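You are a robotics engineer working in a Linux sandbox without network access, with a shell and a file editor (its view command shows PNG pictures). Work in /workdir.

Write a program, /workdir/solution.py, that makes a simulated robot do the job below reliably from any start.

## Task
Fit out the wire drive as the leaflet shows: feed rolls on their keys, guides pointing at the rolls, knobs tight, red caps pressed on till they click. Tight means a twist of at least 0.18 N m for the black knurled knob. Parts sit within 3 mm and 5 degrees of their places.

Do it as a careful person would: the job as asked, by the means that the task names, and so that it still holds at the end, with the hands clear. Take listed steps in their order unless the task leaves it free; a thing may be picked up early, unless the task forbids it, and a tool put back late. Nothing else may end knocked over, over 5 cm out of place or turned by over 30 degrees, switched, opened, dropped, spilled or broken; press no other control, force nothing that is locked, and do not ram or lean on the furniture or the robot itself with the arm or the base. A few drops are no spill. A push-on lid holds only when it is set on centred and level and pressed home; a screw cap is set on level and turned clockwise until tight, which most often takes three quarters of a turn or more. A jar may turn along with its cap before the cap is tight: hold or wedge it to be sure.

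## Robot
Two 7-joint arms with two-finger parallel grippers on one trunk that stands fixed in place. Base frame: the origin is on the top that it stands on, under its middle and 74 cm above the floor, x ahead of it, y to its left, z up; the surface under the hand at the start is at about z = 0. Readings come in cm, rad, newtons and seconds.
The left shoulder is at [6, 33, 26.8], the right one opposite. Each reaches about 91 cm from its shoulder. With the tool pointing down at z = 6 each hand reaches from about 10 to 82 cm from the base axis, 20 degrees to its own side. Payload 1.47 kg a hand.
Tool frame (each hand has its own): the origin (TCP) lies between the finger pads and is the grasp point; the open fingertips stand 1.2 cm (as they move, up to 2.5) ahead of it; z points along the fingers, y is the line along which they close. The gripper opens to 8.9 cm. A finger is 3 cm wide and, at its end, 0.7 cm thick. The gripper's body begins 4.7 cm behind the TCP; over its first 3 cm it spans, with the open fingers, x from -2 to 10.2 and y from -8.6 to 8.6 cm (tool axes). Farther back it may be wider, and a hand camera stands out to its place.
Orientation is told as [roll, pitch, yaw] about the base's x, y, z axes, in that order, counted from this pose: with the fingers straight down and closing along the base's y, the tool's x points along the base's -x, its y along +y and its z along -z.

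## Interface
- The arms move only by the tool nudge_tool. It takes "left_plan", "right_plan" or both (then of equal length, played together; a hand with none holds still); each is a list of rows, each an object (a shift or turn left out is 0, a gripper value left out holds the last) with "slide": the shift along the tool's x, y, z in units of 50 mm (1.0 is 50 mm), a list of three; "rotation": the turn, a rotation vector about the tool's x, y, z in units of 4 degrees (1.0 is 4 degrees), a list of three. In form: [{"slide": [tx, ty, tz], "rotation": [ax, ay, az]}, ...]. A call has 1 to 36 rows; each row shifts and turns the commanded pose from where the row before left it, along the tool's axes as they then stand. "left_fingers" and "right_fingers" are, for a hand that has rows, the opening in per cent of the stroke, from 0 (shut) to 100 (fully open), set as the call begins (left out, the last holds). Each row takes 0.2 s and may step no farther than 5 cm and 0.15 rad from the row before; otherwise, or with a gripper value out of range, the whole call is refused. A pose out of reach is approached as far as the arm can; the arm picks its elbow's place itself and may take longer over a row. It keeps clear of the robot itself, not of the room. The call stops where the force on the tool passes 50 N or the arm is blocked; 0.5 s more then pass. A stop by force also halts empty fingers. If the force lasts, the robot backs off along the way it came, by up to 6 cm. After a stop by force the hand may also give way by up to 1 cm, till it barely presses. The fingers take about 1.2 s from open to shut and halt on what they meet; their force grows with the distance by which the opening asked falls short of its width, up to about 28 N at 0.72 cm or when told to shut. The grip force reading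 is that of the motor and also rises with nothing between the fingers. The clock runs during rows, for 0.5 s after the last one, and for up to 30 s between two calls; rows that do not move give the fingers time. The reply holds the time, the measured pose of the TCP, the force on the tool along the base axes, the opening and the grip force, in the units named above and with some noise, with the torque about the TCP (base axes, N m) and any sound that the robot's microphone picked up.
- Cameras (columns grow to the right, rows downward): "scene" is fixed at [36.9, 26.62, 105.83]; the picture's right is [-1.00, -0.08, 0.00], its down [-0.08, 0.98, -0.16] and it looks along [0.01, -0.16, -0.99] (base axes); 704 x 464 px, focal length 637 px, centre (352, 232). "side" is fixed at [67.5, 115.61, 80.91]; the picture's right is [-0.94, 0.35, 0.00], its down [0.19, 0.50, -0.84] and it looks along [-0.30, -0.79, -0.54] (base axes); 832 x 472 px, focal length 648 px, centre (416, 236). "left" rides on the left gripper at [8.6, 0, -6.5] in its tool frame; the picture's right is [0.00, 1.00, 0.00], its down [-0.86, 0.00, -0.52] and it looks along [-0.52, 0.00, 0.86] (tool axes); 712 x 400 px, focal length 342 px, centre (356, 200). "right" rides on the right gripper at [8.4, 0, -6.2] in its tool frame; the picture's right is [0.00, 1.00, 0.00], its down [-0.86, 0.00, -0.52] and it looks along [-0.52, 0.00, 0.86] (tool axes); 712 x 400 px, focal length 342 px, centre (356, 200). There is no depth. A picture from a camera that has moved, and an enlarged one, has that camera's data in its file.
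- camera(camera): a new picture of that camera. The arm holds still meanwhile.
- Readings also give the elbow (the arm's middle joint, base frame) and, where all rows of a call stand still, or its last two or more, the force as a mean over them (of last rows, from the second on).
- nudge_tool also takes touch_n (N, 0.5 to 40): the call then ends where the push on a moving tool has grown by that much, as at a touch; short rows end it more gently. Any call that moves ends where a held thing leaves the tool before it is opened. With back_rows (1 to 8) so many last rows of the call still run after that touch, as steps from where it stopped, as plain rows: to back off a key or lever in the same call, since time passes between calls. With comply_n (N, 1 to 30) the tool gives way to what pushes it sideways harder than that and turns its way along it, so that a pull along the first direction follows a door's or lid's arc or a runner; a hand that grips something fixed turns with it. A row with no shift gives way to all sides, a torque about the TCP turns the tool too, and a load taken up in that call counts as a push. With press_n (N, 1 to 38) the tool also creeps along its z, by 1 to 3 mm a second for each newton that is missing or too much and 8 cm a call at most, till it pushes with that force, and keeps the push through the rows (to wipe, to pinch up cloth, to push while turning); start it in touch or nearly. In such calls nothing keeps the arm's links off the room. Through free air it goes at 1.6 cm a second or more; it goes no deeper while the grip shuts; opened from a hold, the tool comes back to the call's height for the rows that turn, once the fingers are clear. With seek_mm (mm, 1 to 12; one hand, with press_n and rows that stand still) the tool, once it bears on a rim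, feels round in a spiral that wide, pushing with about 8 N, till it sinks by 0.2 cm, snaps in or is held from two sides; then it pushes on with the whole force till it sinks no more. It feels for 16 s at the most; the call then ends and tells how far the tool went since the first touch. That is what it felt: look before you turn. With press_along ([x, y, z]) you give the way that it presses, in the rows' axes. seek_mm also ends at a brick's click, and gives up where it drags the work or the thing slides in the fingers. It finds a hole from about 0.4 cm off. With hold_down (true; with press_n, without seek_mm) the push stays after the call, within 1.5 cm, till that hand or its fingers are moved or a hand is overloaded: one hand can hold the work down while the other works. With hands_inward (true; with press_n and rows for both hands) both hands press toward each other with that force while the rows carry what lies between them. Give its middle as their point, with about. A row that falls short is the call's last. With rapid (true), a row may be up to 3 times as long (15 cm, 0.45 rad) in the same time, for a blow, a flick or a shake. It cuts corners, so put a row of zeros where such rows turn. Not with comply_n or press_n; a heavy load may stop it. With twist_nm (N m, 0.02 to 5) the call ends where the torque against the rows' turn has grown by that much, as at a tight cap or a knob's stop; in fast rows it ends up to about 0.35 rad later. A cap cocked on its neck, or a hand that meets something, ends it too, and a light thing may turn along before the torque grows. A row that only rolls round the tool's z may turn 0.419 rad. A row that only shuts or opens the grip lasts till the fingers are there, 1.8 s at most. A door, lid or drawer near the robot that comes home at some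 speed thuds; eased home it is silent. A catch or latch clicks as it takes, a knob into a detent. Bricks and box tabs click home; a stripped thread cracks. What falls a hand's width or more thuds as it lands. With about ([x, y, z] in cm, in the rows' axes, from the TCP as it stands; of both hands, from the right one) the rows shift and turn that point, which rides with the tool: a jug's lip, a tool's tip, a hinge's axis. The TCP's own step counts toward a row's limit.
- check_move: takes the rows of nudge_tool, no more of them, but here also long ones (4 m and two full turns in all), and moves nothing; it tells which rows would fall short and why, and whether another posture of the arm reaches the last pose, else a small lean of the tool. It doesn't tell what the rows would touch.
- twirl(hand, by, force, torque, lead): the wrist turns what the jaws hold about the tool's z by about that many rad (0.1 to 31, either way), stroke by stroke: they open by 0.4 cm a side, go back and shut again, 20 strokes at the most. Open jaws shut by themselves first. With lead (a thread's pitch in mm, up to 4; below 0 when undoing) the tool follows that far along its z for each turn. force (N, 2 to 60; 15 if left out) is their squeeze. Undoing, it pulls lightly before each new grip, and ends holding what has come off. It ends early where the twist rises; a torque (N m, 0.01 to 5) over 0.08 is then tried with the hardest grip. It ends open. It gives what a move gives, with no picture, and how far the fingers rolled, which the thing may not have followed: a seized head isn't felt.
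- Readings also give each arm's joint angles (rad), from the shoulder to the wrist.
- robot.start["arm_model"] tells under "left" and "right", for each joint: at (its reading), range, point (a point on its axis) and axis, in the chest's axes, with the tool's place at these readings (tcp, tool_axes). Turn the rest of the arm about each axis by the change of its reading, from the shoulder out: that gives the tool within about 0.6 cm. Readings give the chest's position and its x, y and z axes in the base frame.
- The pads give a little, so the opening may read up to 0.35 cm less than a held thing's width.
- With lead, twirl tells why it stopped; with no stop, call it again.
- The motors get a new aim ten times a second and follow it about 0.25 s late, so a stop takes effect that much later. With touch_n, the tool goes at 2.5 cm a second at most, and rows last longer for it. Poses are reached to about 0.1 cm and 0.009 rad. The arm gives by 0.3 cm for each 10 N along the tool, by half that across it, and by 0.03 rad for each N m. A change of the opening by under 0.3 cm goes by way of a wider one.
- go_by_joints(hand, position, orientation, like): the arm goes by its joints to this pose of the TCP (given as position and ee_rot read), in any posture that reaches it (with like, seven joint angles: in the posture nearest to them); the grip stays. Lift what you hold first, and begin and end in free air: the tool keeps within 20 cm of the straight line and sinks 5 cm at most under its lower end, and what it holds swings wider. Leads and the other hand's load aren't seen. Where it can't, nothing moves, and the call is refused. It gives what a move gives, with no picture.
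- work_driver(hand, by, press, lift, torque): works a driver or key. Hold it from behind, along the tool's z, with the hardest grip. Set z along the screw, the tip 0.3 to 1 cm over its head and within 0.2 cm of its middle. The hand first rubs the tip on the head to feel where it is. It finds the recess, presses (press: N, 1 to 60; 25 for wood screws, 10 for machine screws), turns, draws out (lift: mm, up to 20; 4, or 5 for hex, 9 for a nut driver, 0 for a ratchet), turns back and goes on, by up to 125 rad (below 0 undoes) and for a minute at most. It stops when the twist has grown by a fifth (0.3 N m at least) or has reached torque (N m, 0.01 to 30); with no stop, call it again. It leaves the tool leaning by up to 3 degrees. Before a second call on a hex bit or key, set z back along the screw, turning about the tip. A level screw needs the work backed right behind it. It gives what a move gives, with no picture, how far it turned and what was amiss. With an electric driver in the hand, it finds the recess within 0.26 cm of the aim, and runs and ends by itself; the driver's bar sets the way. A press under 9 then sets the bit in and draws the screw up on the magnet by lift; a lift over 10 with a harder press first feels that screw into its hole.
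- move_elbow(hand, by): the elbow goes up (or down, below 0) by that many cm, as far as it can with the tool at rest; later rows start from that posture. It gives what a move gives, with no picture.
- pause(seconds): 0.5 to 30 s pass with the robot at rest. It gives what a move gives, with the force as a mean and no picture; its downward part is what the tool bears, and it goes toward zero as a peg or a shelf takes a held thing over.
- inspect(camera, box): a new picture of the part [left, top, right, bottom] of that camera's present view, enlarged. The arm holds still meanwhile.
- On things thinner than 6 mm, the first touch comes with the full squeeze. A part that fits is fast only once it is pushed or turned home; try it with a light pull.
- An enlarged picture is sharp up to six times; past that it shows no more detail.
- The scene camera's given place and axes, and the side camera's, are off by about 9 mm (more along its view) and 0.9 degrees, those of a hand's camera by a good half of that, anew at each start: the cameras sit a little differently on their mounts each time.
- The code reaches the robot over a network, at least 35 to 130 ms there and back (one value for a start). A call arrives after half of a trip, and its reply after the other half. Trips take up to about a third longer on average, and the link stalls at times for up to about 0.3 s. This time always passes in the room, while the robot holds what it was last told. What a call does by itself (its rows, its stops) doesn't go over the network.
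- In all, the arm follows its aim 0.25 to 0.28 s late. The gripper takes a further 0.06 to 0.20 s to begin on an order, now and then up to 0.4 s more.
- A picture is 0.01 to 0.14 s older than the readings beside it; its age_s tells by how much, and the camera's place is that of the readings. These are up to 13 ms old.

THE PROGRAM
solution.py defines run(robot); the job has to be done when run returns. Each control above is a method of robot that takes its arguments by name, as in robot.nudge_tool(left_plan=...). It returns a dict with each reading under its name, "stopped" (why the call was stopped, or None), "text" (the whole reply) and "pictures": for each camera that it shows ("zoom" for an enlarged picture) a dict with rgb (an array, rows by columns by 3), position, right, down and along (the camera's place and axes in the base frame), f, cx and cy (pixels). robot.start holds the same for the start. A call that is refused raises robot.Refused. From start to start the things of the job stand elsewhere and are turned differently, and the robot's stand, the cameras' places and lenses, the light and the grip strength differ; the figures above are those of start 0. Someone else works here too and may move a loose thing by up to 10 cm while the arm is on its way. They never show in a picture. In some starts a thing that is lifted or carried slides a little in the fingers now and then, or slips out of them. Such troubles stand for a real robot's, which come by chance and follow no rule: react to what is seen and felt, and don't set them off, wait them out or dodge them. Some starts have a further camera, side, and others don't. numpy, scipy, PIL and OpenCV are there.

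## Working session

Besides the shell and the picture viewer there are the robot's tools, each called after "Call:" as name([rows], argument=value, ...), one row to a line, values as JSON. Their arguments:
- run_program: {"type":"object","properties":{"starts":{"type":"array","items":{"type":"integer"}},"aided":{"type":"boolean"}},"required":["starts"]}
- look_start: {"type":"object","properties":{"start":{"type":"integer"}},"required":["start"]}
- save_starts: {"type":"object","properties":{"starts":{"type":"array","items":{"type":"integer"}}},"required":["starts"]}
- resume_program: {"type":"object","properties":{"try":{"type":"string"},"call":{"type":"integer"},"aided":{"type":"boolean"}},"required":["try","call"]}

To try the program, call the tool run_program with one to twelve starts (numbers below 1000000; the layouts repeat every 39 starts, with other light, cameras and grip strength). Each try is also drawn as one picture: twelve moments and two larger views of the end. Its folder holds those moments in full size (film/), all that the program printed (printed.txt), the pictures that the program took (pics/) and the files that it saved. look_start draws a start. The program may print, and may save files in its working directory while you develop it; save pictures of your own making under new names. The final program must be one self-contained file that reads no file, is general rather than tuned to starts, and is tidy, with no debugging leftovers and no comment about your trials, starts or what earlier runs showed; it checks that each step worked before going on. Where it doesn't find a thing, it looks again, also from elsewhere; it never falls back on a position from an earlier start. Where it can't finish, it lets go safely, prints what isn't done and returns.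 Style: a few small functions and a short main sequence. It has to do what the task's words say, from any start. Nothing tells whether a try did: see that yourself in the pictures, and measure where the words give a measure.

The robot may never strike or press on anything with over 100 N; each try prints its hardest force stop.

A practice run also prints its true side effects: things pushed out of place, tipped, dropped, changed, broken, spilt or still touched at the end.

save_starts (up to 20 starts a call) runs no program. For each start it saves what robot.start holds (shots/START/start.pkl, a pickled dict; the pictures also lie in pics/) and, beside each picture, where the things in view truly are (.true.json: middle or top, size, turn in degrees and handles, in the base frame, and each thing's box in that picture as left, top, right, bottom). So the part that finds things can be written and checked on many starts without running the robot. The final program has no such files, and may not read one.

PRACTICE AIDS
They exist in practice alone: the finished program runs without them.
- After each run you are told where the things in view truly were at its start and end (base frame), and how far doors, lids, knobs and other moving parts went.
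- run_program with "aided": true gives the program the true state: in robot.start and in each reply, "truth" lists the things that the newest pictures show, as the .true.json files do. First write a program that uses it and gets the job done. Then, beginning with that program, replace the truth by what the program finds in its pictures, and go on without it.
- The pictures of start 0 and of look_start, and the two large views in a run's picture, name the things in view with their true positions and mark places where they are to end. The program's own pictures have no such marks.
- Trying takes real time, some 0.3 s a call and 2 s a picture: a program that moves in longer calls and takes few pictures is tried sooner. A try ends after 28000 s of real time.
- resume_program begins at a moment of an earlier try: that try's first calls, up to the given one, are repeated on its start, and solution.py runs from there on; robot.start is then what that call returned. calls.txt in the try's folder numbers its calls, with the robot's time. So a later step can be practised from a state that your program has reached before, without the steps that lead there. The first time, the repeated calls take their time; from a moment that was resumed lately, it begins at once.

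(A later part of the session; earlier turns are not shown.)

```bash
cd /workdir; ls; cat build.sh; wc -l src/*; cat src/a_geometry.py src/b_arm.py src/c_plan.py
```

```text
__pycache__
build.sh
pics
runs
shots
solution.py
src
start0
tmp
#!/bin/bash
# usage: build.sh [extra files]  -> solution.py
cd /workdir; cat src/[a-y]_*.py "$@" > solution.py; python3 -m py_compile solution.py && wc -l solution.py
  122 src/a_geometry.py
  213 src/b_arm.py
   66 src/c_plan.py
   65 src/d_shapes.py
  159 src/e_vision.py
  109 src/f_things.py
  230 src/g_bench.py
  133 src/h_find.py
  135 src/i_grasp.py
  271 src/j_work.py
 1503 total
"""Fit out the wire drive: feed rolls, pressure rolls, guides, knobs, bridge, caps.

Lengths are in cm, angles in rad, and poses are 4 x 4 matrices in the robot's base frame.
"""
from collections import Counter
from dataclasses import dataclass
from functools import cached_property
from itertools import product, zip_longest

import cv2
import numpy as np
from numpy import pi
from numpy.linalg import inv, norm
from scipy import ndimage
from scipy.spatial.transform import Rotation


class Failed(Exception):
    """A step did not work."""


# ---------------------------------------------------------------- geometry

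def pose(x=0.0, y=0.0, z=0.0, rx=0.0, ry=0.0, rz=0.0):
    """A shift, and a turn about the fixed x, y and z axes in that order."""
    T = np.eye(4)
    T[:3, :3] = Rotation.from_euler("xyz", [rx, ry, rz]).as_matrix()
    T[:3, 3] = x, y, z
    return T


def apply(T, points):
    return np.asarray(points, float) @ T[:3, :3].T + T[:3, 3]


def turn_of(T):
    return Rotation.from_matrix(T[..., :3, :3]).as_rotvec()


def yaw_of(T):
    return np.arctan2(T[1, 0], T[0, 0])


def apart(A, B):
    return norm(A[:3, 3] - B[:3, 3])


def unit(vectors):
    return vectors / (norm(vectors, axis=-1, keepdims=True) + 1e-12)


def grid(*ranges):
    return np.array(list(product(*ranges)), float)


def span(half, step):
    return np.arange(-round(half / step), round(half / step) + 1) * step


def wrap(angle):
    return (angle + pi) % (2 * pi) - pi


def circle(count):
    return np.arange(count) * 2 * pi / count


def box(T, x, y, z, rounding=0.0):
    """A solid that spans the given ranges in frame T, with its upright edges rounded."""
    low, high = np.array([x, y, z], float).T
    return inv(T @ pose(*(low + high) / 2)), (high - low) / 2, rounding


def post(T, radius, z):
    return box(T, (-radius, radius), (-radius, radius), z, radius)


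def placed(solids, T):
    return [(own @ inv(T), half, rounding) for own, half, rounding in solids]


def distance(solids, points, far=9.0):
    """Distance of each point from the nearest solid: below 0 inside it, and far at the most."""
    flat = np.ascontiguousarray(points.reshape(-1, 3).T, np.float32)
    nearest, low, high = np.full(flat.shape[1], far, np.float32), flat.min(1), flat.max(1)
    for T, half, rounding in solids:
        if (np.abs(apply(T, (low + high) / 2)) - np.abs(T[:3, :3]) @ (high - low) / 2 < half + far).all():
            x, y, z = (np.abs(np.float32(T[:3, :3]) @ flat + np.float32(T[:3, 3:]))
                       - np.float32(half - [rounding, rounding, 0])[:, None])
            r = np.sqrt(x.clip(0) ** 2 + y.clip(0) ** 2) + np.minimum(np.maximum(x, y), 0) - np.float32(rounding)
            outside = np.sqrt(r.clip(0) ** 2 + z.clip(0) ** 2)
            nearest = np.minimum(nearest, outside + np.minimum(np.maximum(r, z), 0))
    return nearest.reshape(points.shape[:-1])


def riding(poses, balls):
    """The middles of the balls (x, y, z, radius) when they ride on each of the poses."""
    return balls[:, :3] @ poses[..., :3, :3].swapaxes(-1, -2) + poses[..., None, :3, 3]


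def gap(solids, poses, balls):
    """For each pose, the clearance of the balls that ride on it."""
    return (distance(solids, riding(poses, balls), balls[:, 3].max() + 3) - balls[:, 3]).min(-1)


def hidden(solids, eye, points):
    """Which of the points lie in or behind a solid, seen from the eye."""
    behind = np.zeros(points.shape[:-1], bool)
    for T, half, rounding in solids:
        start, half = apply(T, eye), half - [0.15 * rounding, 0.15 * rounding, 0]
        way = apply(T, points) - start + 1e-9
        a, b = (-half - start) / way, (half - start) / way
        behind |= np.maximum(np.minimum(a, b).max(-1), 0) < np.minimum(np.maximum(a, b).min(-1), 1)
    return behind


def beads(a, b, radius, spacing):
    """Balls in a row from a to b."""
    count = 1 + int(np.ceil(norm(np.subtract(a, b)) / spacing))
    return np.c_[np.linspace(a, b, count), np.full(count, radius)]


# ---------------------------------------------------------------- the robot

ORIGIN = np.eye(4)
DOWN = pose(ry=pi)
STROKE = 8.9
# The right arm stretched upward, from its foot: link, two ends and radius. The left is its mirror image.
LINKS = [(2, (0, 7.5, 26.8), (0, 7.5, 39), 4.8), (2, (0, 0, 40), (0, 0, 47), 5),
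         (3, (0, 0, 47), (5.3, 0, 56), 5), (4, (5.3, -9, 56), (-2.5, -9, 67), 4.5),
         (5, (-2.5, 0, 68), (-2.5, 0, 77), 4.5), (5, (-2.5, -6.5, 84), (-2.5, -5.5, 90.4), 3.8),
         (6, (-2.5, 0, 90.4), (-10.1, 0, 90.4), 4.2), (6, (-10.1, 0, 87), (-10.1, 0, 99), 4.2)]
TRUNK = [post(ORIGIN, 5.05, (0, 5)), post(pose(-1), 4.9, (5, 11)),
         box(ORIGIN, (-12, 6), (-3.2, 3.2), (9, 11.5), 1), post(pose(-1, 0, 11, ry=-0.233), 2.2, (0, 120))]
# Starting values for joints 3, 5 and 6: the plain posture, then those that reach near the arm's own foot.
POSTURES = [(0, 0, 1.1)] + [(s * a, s * b, c) for s in (1, -1) for a, b, c in
                            ((0.8, 0.3, 1.1), (1.3, 1.2, 1.2), (0, 1.6, 0.3), (0.3, 2.6, -0.9), (-0.5, 2.4, -0.9))]
FOLDED = -0.6, 0, 1.3, 0, 2.5  # joints 2 to 6 with the hand drawn in above the arm's foot


def fingertip(opening):
    """How far the fingertips stand ahead of the TCP."""
    return np.sqrt(5.5 ** 2 - (opening / 2 - 0.9) ** 2) - 2.99


def finger_balls(opening):
    """Points on the outside of both fingers."""
    rows = [beads((-half, opening / 2 + out, fingertip(opening) - back),
                  (half, opening / 2 + out, fingertip(opening) - back), 0, 0.5 if back == 0 else 1)
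            for back, out, half in ((0, 0, 1.5), (0, 0.7, 1.5), (1, 0.7, 1.5), (1, 1.2, 0.9), (2, 0, 1.5),
                                    (2, 0.7, 1.5), (2.4, 1.2, 0.9), (3.8, 0, 1.5), (3.8, 0.7, 1.5),
                                    (3.8, 2.0, 1.1), (5, 3.3, 1.1), (6.1, 4.1, 1.1))]
    side = np.vstack(rows)
    return np.vstack([side, side * [1, -1, 1, 1]])


def finger_solids(opening):
    """The fingers as they stand in a hand camera's view."""
    return [box(pose(0, 0, fingertip(opening), rz=turn) @ pose(y=opening / 2), x, y, z) for turn in (0, pi)
            for x, y, z in (((-1.6, 1.6), (0.06, 0.8), (-4, 0.1)), ((-1, 1), (0.7, 1.4), (-4, -1.1)),
                            ((-1.6, 1.6), (0.1, 2.4), (-8, -3.2)), ((-1.6, 1.6), (2, 4.5), (-8, -4.4)))]


def body_balls():
    """The gripper's body with its knuckles, motor box and camera."""
    return np.vstack([beads((0, -4, -6.7), (0, 4, -6.7), 2.1, 1.4), beads((0, -6, -7), (0, 6, -7), 1.5, 12),
                      beads((0, -3, -9.5), (0, 3, -9.5), 3, 2), beads((0, -2, -13), (0, 2, -13), 3.9, 2),
                      beads((-4, -1.5, -9.5), (-4, 1.5, -9.5), 1.8, 1.5), beads((3, 0, -12), (9, 0, -8), 1, 1.5),
                      beads((9.2, 0, -7.3), (9.2, 0, -7.3), 2.5, 1)])


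BODY = body_balls()


class Arm:
    """One arm: its kinematics and shape, and the calls that move it."""

    def __init__(self, robot, name):
        self.robot, self.name, self.reply = robot, name, robot.start
        model, chest = robot.start["arm_model"][name], np.array(robot.start["chest position"])
        self.limits = np.array(model["range"]).T + [[0.07], [-0.07]]
        self.limits[0, 3], self.limits[1, 5] = 0.4, 2.6  # neither the elbow nor the wrist is stretched right out
        self.axes, self.points = np.array(model["axis"]), model["point"] + chest
        self.at, self.tcp = np.array(model["at"]), np.eye(4)
        self.tcp[:3, :3], self.tcp[:3, 3] = np.transpose(model["tool_axes"]), model["tcp"] + chest
        self.foot, self.aim, self.heard = pose(*self.points[0, :2]), self.tool, ""
        self.side = np.sign(self.axes[0, 2])
        upright = self.frames(np.zeros(7))
        self.links = [(7, np.c_[apply(self.tcp, BODY[:, :3]), BODY[:, 3]])]
        for link, a, b, radius in LINKS:
            ends = apply(inv(upright[link]) @ self.foot, np.array([a, b]) * [1, self.side, 1])
            self.links.append((link, beads(*ends, radius, 4)))
        self.column = [post(self.foot, 6.4, (0, 1.2)), post(self.foot, 5.2, (0, 32)),
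                       box(self.foot, (-9.5, 0), (-2.5, 2.5), (0, 5))]

    def frames(self, q):
        """How each link has moved from the model's posture, for joint angles q (..., 7)."""
        T = np.broadcast_to(ORIGIN, q.shape[:-1] + (4, 4))
        frames = [T]
        for i, (axis, point) in enumerate(zip(self.axes, self.points)):
            K = np.zeros((4, 4))
            K[:3, :3] = np.cross(np.eye(3), axis / norm(axis))
            K[:3, 3] = -K[:3, :3] @ point
            angle = (q[..., i] - self.at[i])[..., None, None]
            T = T @ (ORIGIN + np.sin(angle) * K + (1 - np.cos(angle)) * K @ K)
            frames.append(T)
        return frames

    def forward(self, q):
        return self.frames(q)[7] @ self.tcp

    def inverse(self, goals, q, steps=14):
        """Joint angles near q for each of the goals, and whether they reach it."""
        q = np.array(np.broadcast_to(q, (len(goals), 7)), float)
        for _ in range(steps):
            frames = np.stack(self.frames(q), 1)
            T = frames[:, 7] @ self.tcp
            error = np.c_[goals[:, :3, 3] - T[:, :3, 3], 20 * turn_of(goals @ inv(T))]
            axes = np.einsum("nkij,kj->nki", frames[:, :7, :3, :3], self.axes)
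            points = np.einsum("nkij,kj->nki", frames[:, :7, :3, :3], self.points) + frames[:, :7, :3, 3]
            J = np.concatenate([np.cross(axes, T[:, None, :3, 3] - points), 20 * axes], 2)
            J[:, :6] *= np.where((q <= self.limits[0]) | (q >= self.limits[1]), 0.1, 1)[:, :6, None]
            step = (J @ np.linalg.solve(J.swapaxes(1, 2) @ J + 0.1 * np.eye(6), error[..., None]))[..., 0]
            q += step / np.maximum(1, np.abs(step).max(1, keepdims=True) / 0.5)
            q[:, :6] = np.clip(q[:, :6], *self.limits[:, :6])
        return q, norm(error, axis=1) < 0.05

    def solve(self, goals, postures):
        """Joint angles for each of the goals in its kind of posture, and whether they reach it."""
        wrist = (goals @ [0, 0, -24.7, 1])[:, :3] - self.foot[:3, 3]
        reach = np.clip((norm(wrist[:, :2], axis=1) - 30) / 40, 0, 1)
        q = np.tile([0, -0.5, 0, 2.7, 0, 0, 0], (len(goals), 1))
        q[:, [2, 4, 5]] = postures
        q += np.outer(reach, [0, 1.2, 0, -1.6, 0, 0.3, 0])
        offset = self.forward(q)[:, :2, 3] - self.foot[:2, 3]
        q[:, 0] = self.side * wrap(np.arctan2(wrist[:, 1], wrist[:, 0]) - np.arctan2(offset[:, 1], offset[:, 0]))
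        twist = inv(self.forward(q)) @ goals
        q[:, 6] = self.side * np.arctan2(twist[:, 1, 0] - twist[:, 0, 1], twist[:, 0, 0] + twist[:, 1, 1])
        q, reached = self.inverse(goals, q, 18)
        q[:, 6] = wrap(q[:, 6])
        return q, reached & (np.abs(q[:, 6]) < self.limits[1, 6] - 0.15)

    def link_gap(self, solids, q):
        """Clearance of the links from the solids, and of the wrist and hand from the arm's own first links."""
        frames = self.frames(q)
        points = np.concatenate([riding(frames[link], balls) for link, balls in self.links], -2)
        link, radius = np.array([(link, ball[3]) for link, balls in self.links for ball in balls]).T
        spans = norm(points[..., link < 3, None, :] - points[..., None, link > 5, :], axis=-1)
        return np.min([(distance(solids, points[..., link < 7, :]) - radius[link < 7]).min(-1),
                       (distance(self.column, points[..., link > 4, :]) - radius[link > 4]).min(-1),
                       (spans - radius[link < 3, None] - radius[link > 5]).min((-1, -2))], 0)

    def solids(self):
        """The arm as it stands, as an obstacle for the other one."""
        frames = self.frames(self.q)
        groups = [(frames[link], balls) for link, balls in self.links[1:]]
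        groups.append((self.tool, np.array([[0, 0, -1, 5], [0, 0, -8, 7], [9, 0, -7, 3.0]])))
        return self.column + [post(pose(*apply(T, ball[:3])), ball[3], (-ball[3], ball[3]))
                              for T, balls in groups for ball in balls[::max(1, len(balls) // 2)]]

    def read(self, what):
        return np.array(self.reply[f"{self.name}_{what}"])

    @property
    def q(self):
        return self.read("joint angles")

    @property
    def tool(self):
        return pose(*self.read("position"), *self.read("ee_rot")) @ DOWN

    @property
    def opening(self):
        return float(self.read("width"))

    def call(self, control, aim=None, **arguments):
        """Run a control, and keep track of the commanded pose; returns why it stopped early, if it did."""
        try:
            self.reply = getattr(self.robot, control)(**arguments)
        except self.robot.Refused as refusal:
            raise Failed(f"{control} was refused: {refusal}")
        self.heard += str(self.reply.get("heard") or "")
        arrived = aim is not None and not self.reply["stopped"] and apart(aim, self.tool) < 0.25
        self.aim = aim if arrived else self.tool
        return self.reply["stopped"]

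    def nudge(self, rows, aim=None, **options):
        return self.call("nudge_tool", aim, **{f"{self.name}_plan": rows}, **options)

    def glide(self, goal, step=2.0, **options):
        """Go straight to the goal, by so much in each row, and come to rest."""
        change = inv(self.aim) @ goal
        shift, turn = change[:3, 3], turn_of(change)
        count = int(np.clip(np.ceil(max(norm(shift), 16 * norm(turn)) / step), 1, 34))
        rows = [{"slide": Rotation.from_rotvec(-turn * i / count).apply(shift / count / 5).tolist(),
                 "rotation": (np.degrees(turn / count) / 4).tolist()} for i in range(count)]
        return self.nudge(rows + [{}], goal, **options)

    def move(self, goal, step=2.0, **options):
        """Glide through free air."""
        stopped = self.glide(goal, step, **options)
        if stopped or apart(self.tool, goal) > 0.5:
            raise Failed(f"the {self.name} hand did not arrive ({stopped})")

    @property
    def down(self):
        """Straight down, in the tool's axes."""
        return (-self.tool[2, :3]).tolist()

    def rest(self):
        self.nudge([{}], self.aim)

    def grip(self, opening):
        self.nudge([{}], self.aim, **{f"{self.name}_fingers": min(100.0, 100 * opening / STROKE)})

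    def swing(self, goal):
        """Go to the joint angles, in short pieces that keep to the checked way; False if the posture strays."""
        start = self.q
        for q in np.linspace(start, goal, 2 + int(np.abs(goal - start)[:6].max() / 0.9))[1:]:
            T = self.forward(q)
            orientation = Rotation.from_matrix((T @ DOWN)[:3, :3]).as_euler("xyz")
            try:
                self.call("go_by_joints", T, hand=self.name, position=T[:3, 3].tolist(),
                          orientation=orientation.tolist(), like=q.tolist())
            except Failed:
                note("gliding instead", q, T)
                for between in np.linspace(self.q, q, 5)[1:]:
                    self.move(self.forward(between), touch_n=15)
            if self.reply["stopped"]:
                raise Failed(f"the {self.name} arm did not arrive ({self.reply['stopped']})")
            if np.abs(self.q - q).max() > 0.6:
                return False
        return True


# ---------------------------------------------------------------- ways through the room

def hand_balls(opening, load=None):
    """The whole hand in the tool's frame, with what it carries."""
    return np.vstack([finger_balls(opening), BODY] + ([] if load is None else [load]))


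def postures_for(arm, solids, goals, hovers):
    """For each goal, the cost and the angles of the best posture at its hover pose that also reaches the goal."""
    count, kinds = len(goals), len(POSTURES)
    q, reached = arm.solve(np.repeat(goals, kinds, 0), np.tile(POSTURES, (count, 1)))
    above, reached_above = arm.inverse(np.repeat(hovers, kinds, 0), q, 8)
    both = np.stack([q, above], 1)
    slack = np.minimum(both - arm.limits[0], arm.limits[1] - both).min((1, 2))
    good = reached & reached_above & (slack > 0.03) & (np.abs(q - above).max(1) < 0.9)
    cost = np.full(len(q), np.inf)
    if good.any():
        room = arm.link_gap(solids, both[good]).min(1)
        cost[good] = (np.where(room < 0.3, np.inf, 0.3 * np.maximum(0, 3 - room))
                      + 3 * np.maximum(0, 0.3 - slack[good]) + 0.2 * np.abs(q[good, 2])
                      + np.abs(above[good] - arm.q) @ [0.05, 0.05, 0.1, 0.05, 0.15, 0.05, 0.04])
    best = cost.reshape(count, kinds).argmin(1) + kinds * np.arange(count)
    return cost[best], above[best]


def route(arm, goal, solids, load=None):
    """Joint angles to pass on a clear way from where the arm stands to the goal, grown from both ends."""
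    hand, ends, chance = hand_balls(arm.opening, load), np.array([arm.q, goal]), np.random.default_rng(0)

    def room(q):
        return np.minimum(arm.link_gap(solids, q) + 1, gap(solids + arm.column, arm.forward(q), hand))

    def clear(a, b):
        q = np.linspace(a, b, 3 + int(np.abs(b - a) @ [14, 14, 10, 10, 6, 6, 3]))
        needed = np.minimum(2.5, at_ends - 0.15 + 3 * norm(q[:, None] - ends, axis=2)).min(1)
        return all((room(q[i::3]) >= needed[i::3]).all() for i in (1, 0, 2))

    def step(q, attempt):
        T = arm.forward(q)
        if attempt < 6:
            return arm.inverse((pose(z=max(3, 19 + attempt // 2 * 7 - T[2, 3])) @ T)[None], q)[0][0]
        if attempt < 8:
            return np.array([q[0], *FOLDED, q[6]])
        if attempt % 4 < 2:
            return arm.inverse((pose(*chance.normal((0, 0, 6), 9)) @ T)[None], q)[0][0]
        return q + chance.normal(0, [0.6, 0.3, 0.4, 0.3, 0.4, 0.4, 0.8])

    def shortened(way):
        far = next(i for i in range(len(way) - 1, 0, -1) if i == 1 or clear(way[0], way[i]))
        return [way[far]] + (shortened(way[far:]) if far < len(way) - 1 else [])

    at_ends, trees = room(ends), [[[q]] for q in ends]
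    if clear(*ends):
        return [goal]
    for attempt in range(500):
        tree, other = trees[attempt % 2], trees[1 - attempt % 2]
        branch = tree[-1 if attempt < 8 else chance.integers(len(tree))]
        q = step(branch[-1], attempt).clip(*arm.limits)
        if (arm.forward(q)[2, 2:] < (0.2, 70)).all() and clear(branch[-1], q):
            tree.append(branch + [q])
            meeting = min(other, key=lambda way: norm(way[-1] - q) + chance.random() * (attempt > 7) - 0.3 * len(way))
            if clear(q, meeting[-1]):
                return shortened((tree[-1] + meeting[::-1])[::1 - 2 * (attempt % 2)])
    raise Failed(f"there is no clear way for the {arm.name} arm")
```

```bash
cd /workdir; cat src/d_shapes.py src/e_vision.py
```

```text
# ---------------------------------------------------------------- shapes

RED, GREEN, YELLOW, DARK, GREY, TABLE = range(6)


def lathe(profile, T=ORIGIN, count=24):
    """Rings about the z axis, one for each (radius, height) of the profile."""
    radius, z = np.array(profile, float).T[:, :, None]
    radius, angle = radius / np.cos(pi / count), circle(count) + pi / count
    return apply(T, np.stack([radius * np.cos(angle), radius * np.sin(angle), z + 0 * angle], -1))


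def brick(x, y, z, T=ORIGIN):
    return apply(T, lathe([(0, z[0]), (1, z[0]), (1, z[1]), (0, z[1])], count=4) * [x, y, 1])


def hole(x, y, T, count=24):
    """The rim of a hole that goes down from T, with these half widths."""
    return apply(T, lathe([(1.01, 0.002), (1, 0.002), (1, -0.1)], count=count) * [x, y, 1])


class Shape:
    """Surfaces given as rings and their tones, with points along their edges and on their faces."""

    def __init__(self, *surfaces, spacing=0.25):
        quads, tones, edges = [], [], []
        for rings, tone in surfaces:
            after = np.roll(rings, -1, 1)
            face = len(quads) + np.arange(rings[1:, :, 0].size).reshape(len(rings) - 1, -1)
            quads += list(np.stack([rings[:-1], after[:-1], after[1:], rings[1:]], 2).reshape(-1, 4, 3))
            tones += list(np.repeat(np.broadcast_to(tone, len(face)), face.shape[1]))
            for a, b, one, other in ((rings[1:-1], after[1:-1], face[:-1], face[1:]),
                                     (rings[:-1], rings[1:], np.roll(face, 1, 1), face)):
                edges += zip(a.reshape(-1, 3), b.reshape(-1, 3), one.ravel(), other.ravel())
        self.quads, tones = np.array(quads), np.array(tones)
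        areas = np.cross(self.quads[:, 2] - self.quads[:, 0], self.quads[:, 3] - self.quads[:, 1])
        self.normals, areas = unit(areas), norm(areas, axis=1)
        self.inward = np.cross(self.normals[:, None], np.roll(self.quads, -1, 1) - self.quads)
        rows = [(a + (b - a) * (i + 0.5) / count, unit(b - a), (one, other)) for a, b, one, other in edges
                for count in [int(norm(b - a) / spacing + 0.8)] for i in range(count)]
        self.points, self.tangents, self.sides = (np.array(column) for column in zip(*rows))
        one, other = self.sides.T
        self.sharp = ((self.normals[one] * self.normals[other]).sum(1) < 0.75) | (tones[one] != tones[other])
        chance = np.random.default_rng(0)
        self.faces = chance.choice(len(areas), 200, p=areas / areas.sum())
        self.spots = np.einsum("nk,nki->ni", chance.dirichlet([2] * 4, 200), self.quads[self.faces])
        self.tones = tones[self.faces]

    def seen(self, T, eye, blockers=()):
        """Which edge points and which face points the eye sees when the shape stands at T."""
        own_eye = apply(inv(T), eye)
        height = ((own_eye - self.quads[:, 0]) * self.normals).sum(1)
        front = height > 0
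        one, other = front[self.sides].T
        seen = np.r_[(one != other) | (one & self.sharp), front[self.faces]]
        points = np.vstack([self.points, self.spots])[seen]
        rays = own_eye - points
        share = 1 - height[front] / (rays @ self.normals[front].T + 1e-12)
        i, k = np.nonzero((share * norm(rays, axis=1)[:, None] > 0.03) & (share < 1))
        hits, k = points[i] + share[i, k, None] * rays[i], np.flatnonzero(front)[k]
        inside = (np.einsum("nki,nki->nk", hits[:, None] - self.quads[k], self.inward[k]) >= -1e-9).all(1)
        seen[seen] = ~(np.isin(np.arange(len(points)), i[inside]) | hidden(blockers, eye, apply(T, points)))
        return seen[:len(self.points)], seen[len(self.points):]


# ---------------------------------------------------------------- pictures

class View:
    """A picture in logarithmic colours, with its camera's pose and lens, the table's colour and what is in the way."""

    def __init__(self, shade, T, f, centre, table=None, blockers=()):
        self.shade, self.T, self.f, self.centre, self.table, self.blockers = shade, T, f, centre, table, list(blockers)
        self.eye, self.size = T[:3, 3], np.array(shade.shape[1::-1])

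    @staticmethod
    def of(picture, T=None, blockers=()):
        if T is None:
            T = pose(*picture["position"])
            T[:3, :3] = Rotation.from_matrix(np.transpose([picture[k] for k in ("right", "down", "along")])).as_matrix()
        centre = np.array([picture["cx"], picture["cy"]]) - 0.5
        return View(np.log(np.float32(picture["rgb"]) + 8), T, picture["f"], centre, None, blockers)

    def project(self, points):
        q = (points - self.eye) @ self.T[:3, :3]
        return q[..., :2] / np.maximum(q[..., 2:], 0.1) * self.f + self.centre

    def onto(self, pixels, z):
        """Where the rays through the pixels meet the level z."""
        rays = (pixels - self.centre) / self.f @ self.T[:3, :2].T + self.T[:3, 2]
        return self.eye + rays * (z - self.eye[2]) / np.minimum(rays[..., 2:], -1e-3)

    def scale(self, point):
        """Pixels for each cm at the point."""
        return self.f / max((point - self.eye) @ self.T[:3, 2], 1)

    def shows(self, points):
        pixels = self.project(points)
        return ((pixels > 3) & (pixels < self.size - 4)).all(-1)

    def pixels(self):
        return np.stack(np.meshgrid(*map(np.arange, self.size)), -1)

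    def blocked(self, solids, z):
        """For each pixel, whether a solid hides the level z."""
        coarse = hidden(solids + self.blockers, self.eye, self.onto(self.pixels()[1::4, 1::4], z))
        return cv2.resize(np.float32(coarse), self.size.tolist()) > 0.1

    def at(self, pixels):
        return cv2.remap(self.shade, np.float32(pixels), None, cv2.INTER_LINEAR, borderMode=cv2.BORDER_REPLICATE)

    def patch(self, point, half, scale):
        """The part of the picture round the point, at so many pixels for each cm."""
        zoom, size = scale / self.scale(point), int(2 * half * scale)
        shift = size / 2 - zoom * self.project(point)
        shade = cv2.GaussianBlur(self.shade, (0, 0), 0.4 / zoom) if zoom < 0.8 else self.shade
        shade = cv2.warpAffine(shade, np.c_[zoom * np.eye(2), shift], (size, size), borderMode=cv2.BORDER_REPLICATE)
        return View(shade, self.T, self.f * zoom, self.centre * zoom + shift, self.table, self.blockers)

    @cached_property
    def tones(self):
        """How far each pixel is red, green, yellow, dark, grey or like the table."""
        r, g, b = np.moveaxis(cv2.GaussianBlur(self.shade, (0, 0), 1) - np.float32(self.table), -1, 0)
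        red, green, yellow, dark, blue = np.clip([(r - g - 0.3 - 0.4 * np.maximum(g - b, 0)) / 0.2, (g - r - 0.28) / 0.2,
                                                  (g - b - 0.15) / 0.2, (-np.maximum(r, g) - 0.5) / 0.3,
                                                  (b - r - 0.04) / 0.07], 0, 1)
        plain = 1 - np.maximum.reduce([red, green, yellow])
        return np.array([red, green, yellow * np.clip((r - g + 0.1) / 0.1, 0, 1) * (1 - red), dark * plain,
                         blue * plain * (1 - dark), (1 - blue) * plain * (1 - dark)])

    @cached_property
    def edges(self):
        """How near each pixel is to an edge, for eight directions."""
        smooth = cv2.GaussianBlur(self.shade, (0, 0), 0.7)
        du, dv = cv2.Sobel(smooth, -1, 1, 0) / 8, cv2.Sobel(smooth, -1, 0, 1) / 8
        total, layers = norm(np.hypot(du, dv), axis=-1) + 1e-6, []
        for angle in circle(8) / 2:
            across = norm(du * np.float32(np.cos(angle)) + dv * np.float32(np.sin(angle)), axis=-1)
            layers.append(cv2.GaussianBlur(across / (across + 0.04) * (across / total) ** 4, (0, 0), 0.8))
        return np.array(layers)


def outline(view, shape, T, edges):
    """The chosen edge points of the shape at T, and the directions across these edges in the picture."""
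    points = apply(T, shape.points[edges])
    along = unit(view.project(points + 0.01 * shape.tangents[edges] @ T[:3, :3].T) - view.project(points))
    return points, along[:, ::-1] * [1, -1]


def match(view, shape, poses, shifts, blockers=(), tone_weight=0.0):
    """Try each pose at each shift; the best one and its score."""
    def score(layers, which, points):
        u, v = np.moveaxis(np.clip(view.project(points + shifts[:, None]) + 0.5, 0, view.size - 1).astype(int), -1, 0)
        return layers[which, v, u].sum(1) / (len(points) + 2)

    best = poses[0], 0.0
    for T in poses:
        edges, faces = shape.seen(T, view.eye, [*blockers, *view.blockers])
        points, across = outline(view, shape, T, edges)
        directions = np.round(np.arctan2(across[:, 1], across[:, 0]) * 8 / pi).astype(int) % 8
        scores = (1 - tone_weight) * score(view.edges, directions, points)
        if tone_weight:
            scores += tone_weight * score(view.tones, shape.tones[faces], apply(T, shape.spots[faces]))
        if scores.max() > best[1]:
            best = pose(*shifts[scores.argmax()]) @ T, scores.max()
    return best


def settle(errors, spread, tolerance, rounds=4):
    """The values, each within about its spread of zero, that bring most of the errors within the tolerance."""
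    x = np.zeros(len(spread))
    for _ in range(rounds):
        e = errors(x * spread)
        J = np.transpose([errors((x + 1e-4 * step) * spread) - e for step in np.eye(len(x))]) / 1e-4
        weighted = J.T * 40 / len(e) / (tolerance ** 2 + e ** 2)
        x -= np.linalg.solve(weighted @ J + np.eye(len(x)), weighted @ e + x)
    return x * spread


@dataclass
class Fit:
    """A shape's pose, the share of its edges that the picture bears out, and where it shows them."""
    pose: np.ndarray
    support: float = 0.0
    count: int = 0
    points: np.ndarray = None
    pixels: np.ndarray = None
    across: np.ndarray = None

    def errors(self, view, T):
        """How far the edges of the shape at T lie from those in the picture, in cm."""
        return ((view.project(apply(T, self.points)) - self.pixels) * self.across).sum(1) / view.scale(self.pose[:3, 3])


def refine(view, shape, start, spread, blockers=(), axes=ORIGIN, reaches=(0.25, 0.15, 0.08, 0.06)):
    """Draw the shape's edges onto the picture's, moving it by about spread (x, y, z, rx, ry, rz in the axes)."""
    frame = axes.copy()
    frame[:3, 3] = apply(start, shape.spots.mean(0))
    scale, fit = view.scale(frame[:3, 3]), Fit(start)

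    def moved(x):
        return frame @ pose(*x) @ inv(frame) @ start

    for reach in reaches:
        edges = shape.seen(fit.pose, view.eye, [*blockers, *view.blockers])[0] & view.shows(apply(fit.pose, shape.points))
        if edges.sum() < 12:
            return Fit(start)
        points, across = outline(view, shape, fit.pose, edges)
        steps = span(max(reach * scale, 1.5) + 2, 0.5)
        lines = view.project(points)[:, None] + steps[:, None] * across[:, None]
        slope = 2 * norm(ndimage.gaussian_filter1d(view.at(lines), max(1.6, scale / 30), axis=1, order=1), axis=2)
        left, middle, right = slope[:, 2:-4], slope[:, 3:-3], slope[:, 4:-2]
        peaks = (middle > left) & (middle >= right) & (middle > 0.025 / max(1, scale / 40))
        k = (peaks * np.sqrt(middle) * np.exp(-(steps[3:-3] / steps[-3]) ** 2)).argmax(1)
        i = np.flatnonzero(peaks[np.arange(len(k)), k])
        if len(i) < 10:
            return Fit(start)
        a, b, c = left[i, k[i]], middle[i, k[i]], right[i, k[i]]
        pixels = lines[i, k[i] + 3] + (0.25 * (a - c) / (a - 2 * b + c))[:, None] * across[i]
        fit = Fit(fit.pose, 0, edges.sum(), shape.points[edges][i], pixels, across[i])
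        fit.pose = moved(settle(lambda x: fit.errors(view, moved(x)), np.array(spread), reach / 3))
        fit.support = (np.abs(fit.errors(view, fit.pose)) < 0.04 + 0.5 / scale).sum() / edges.sum()
    return fit
```

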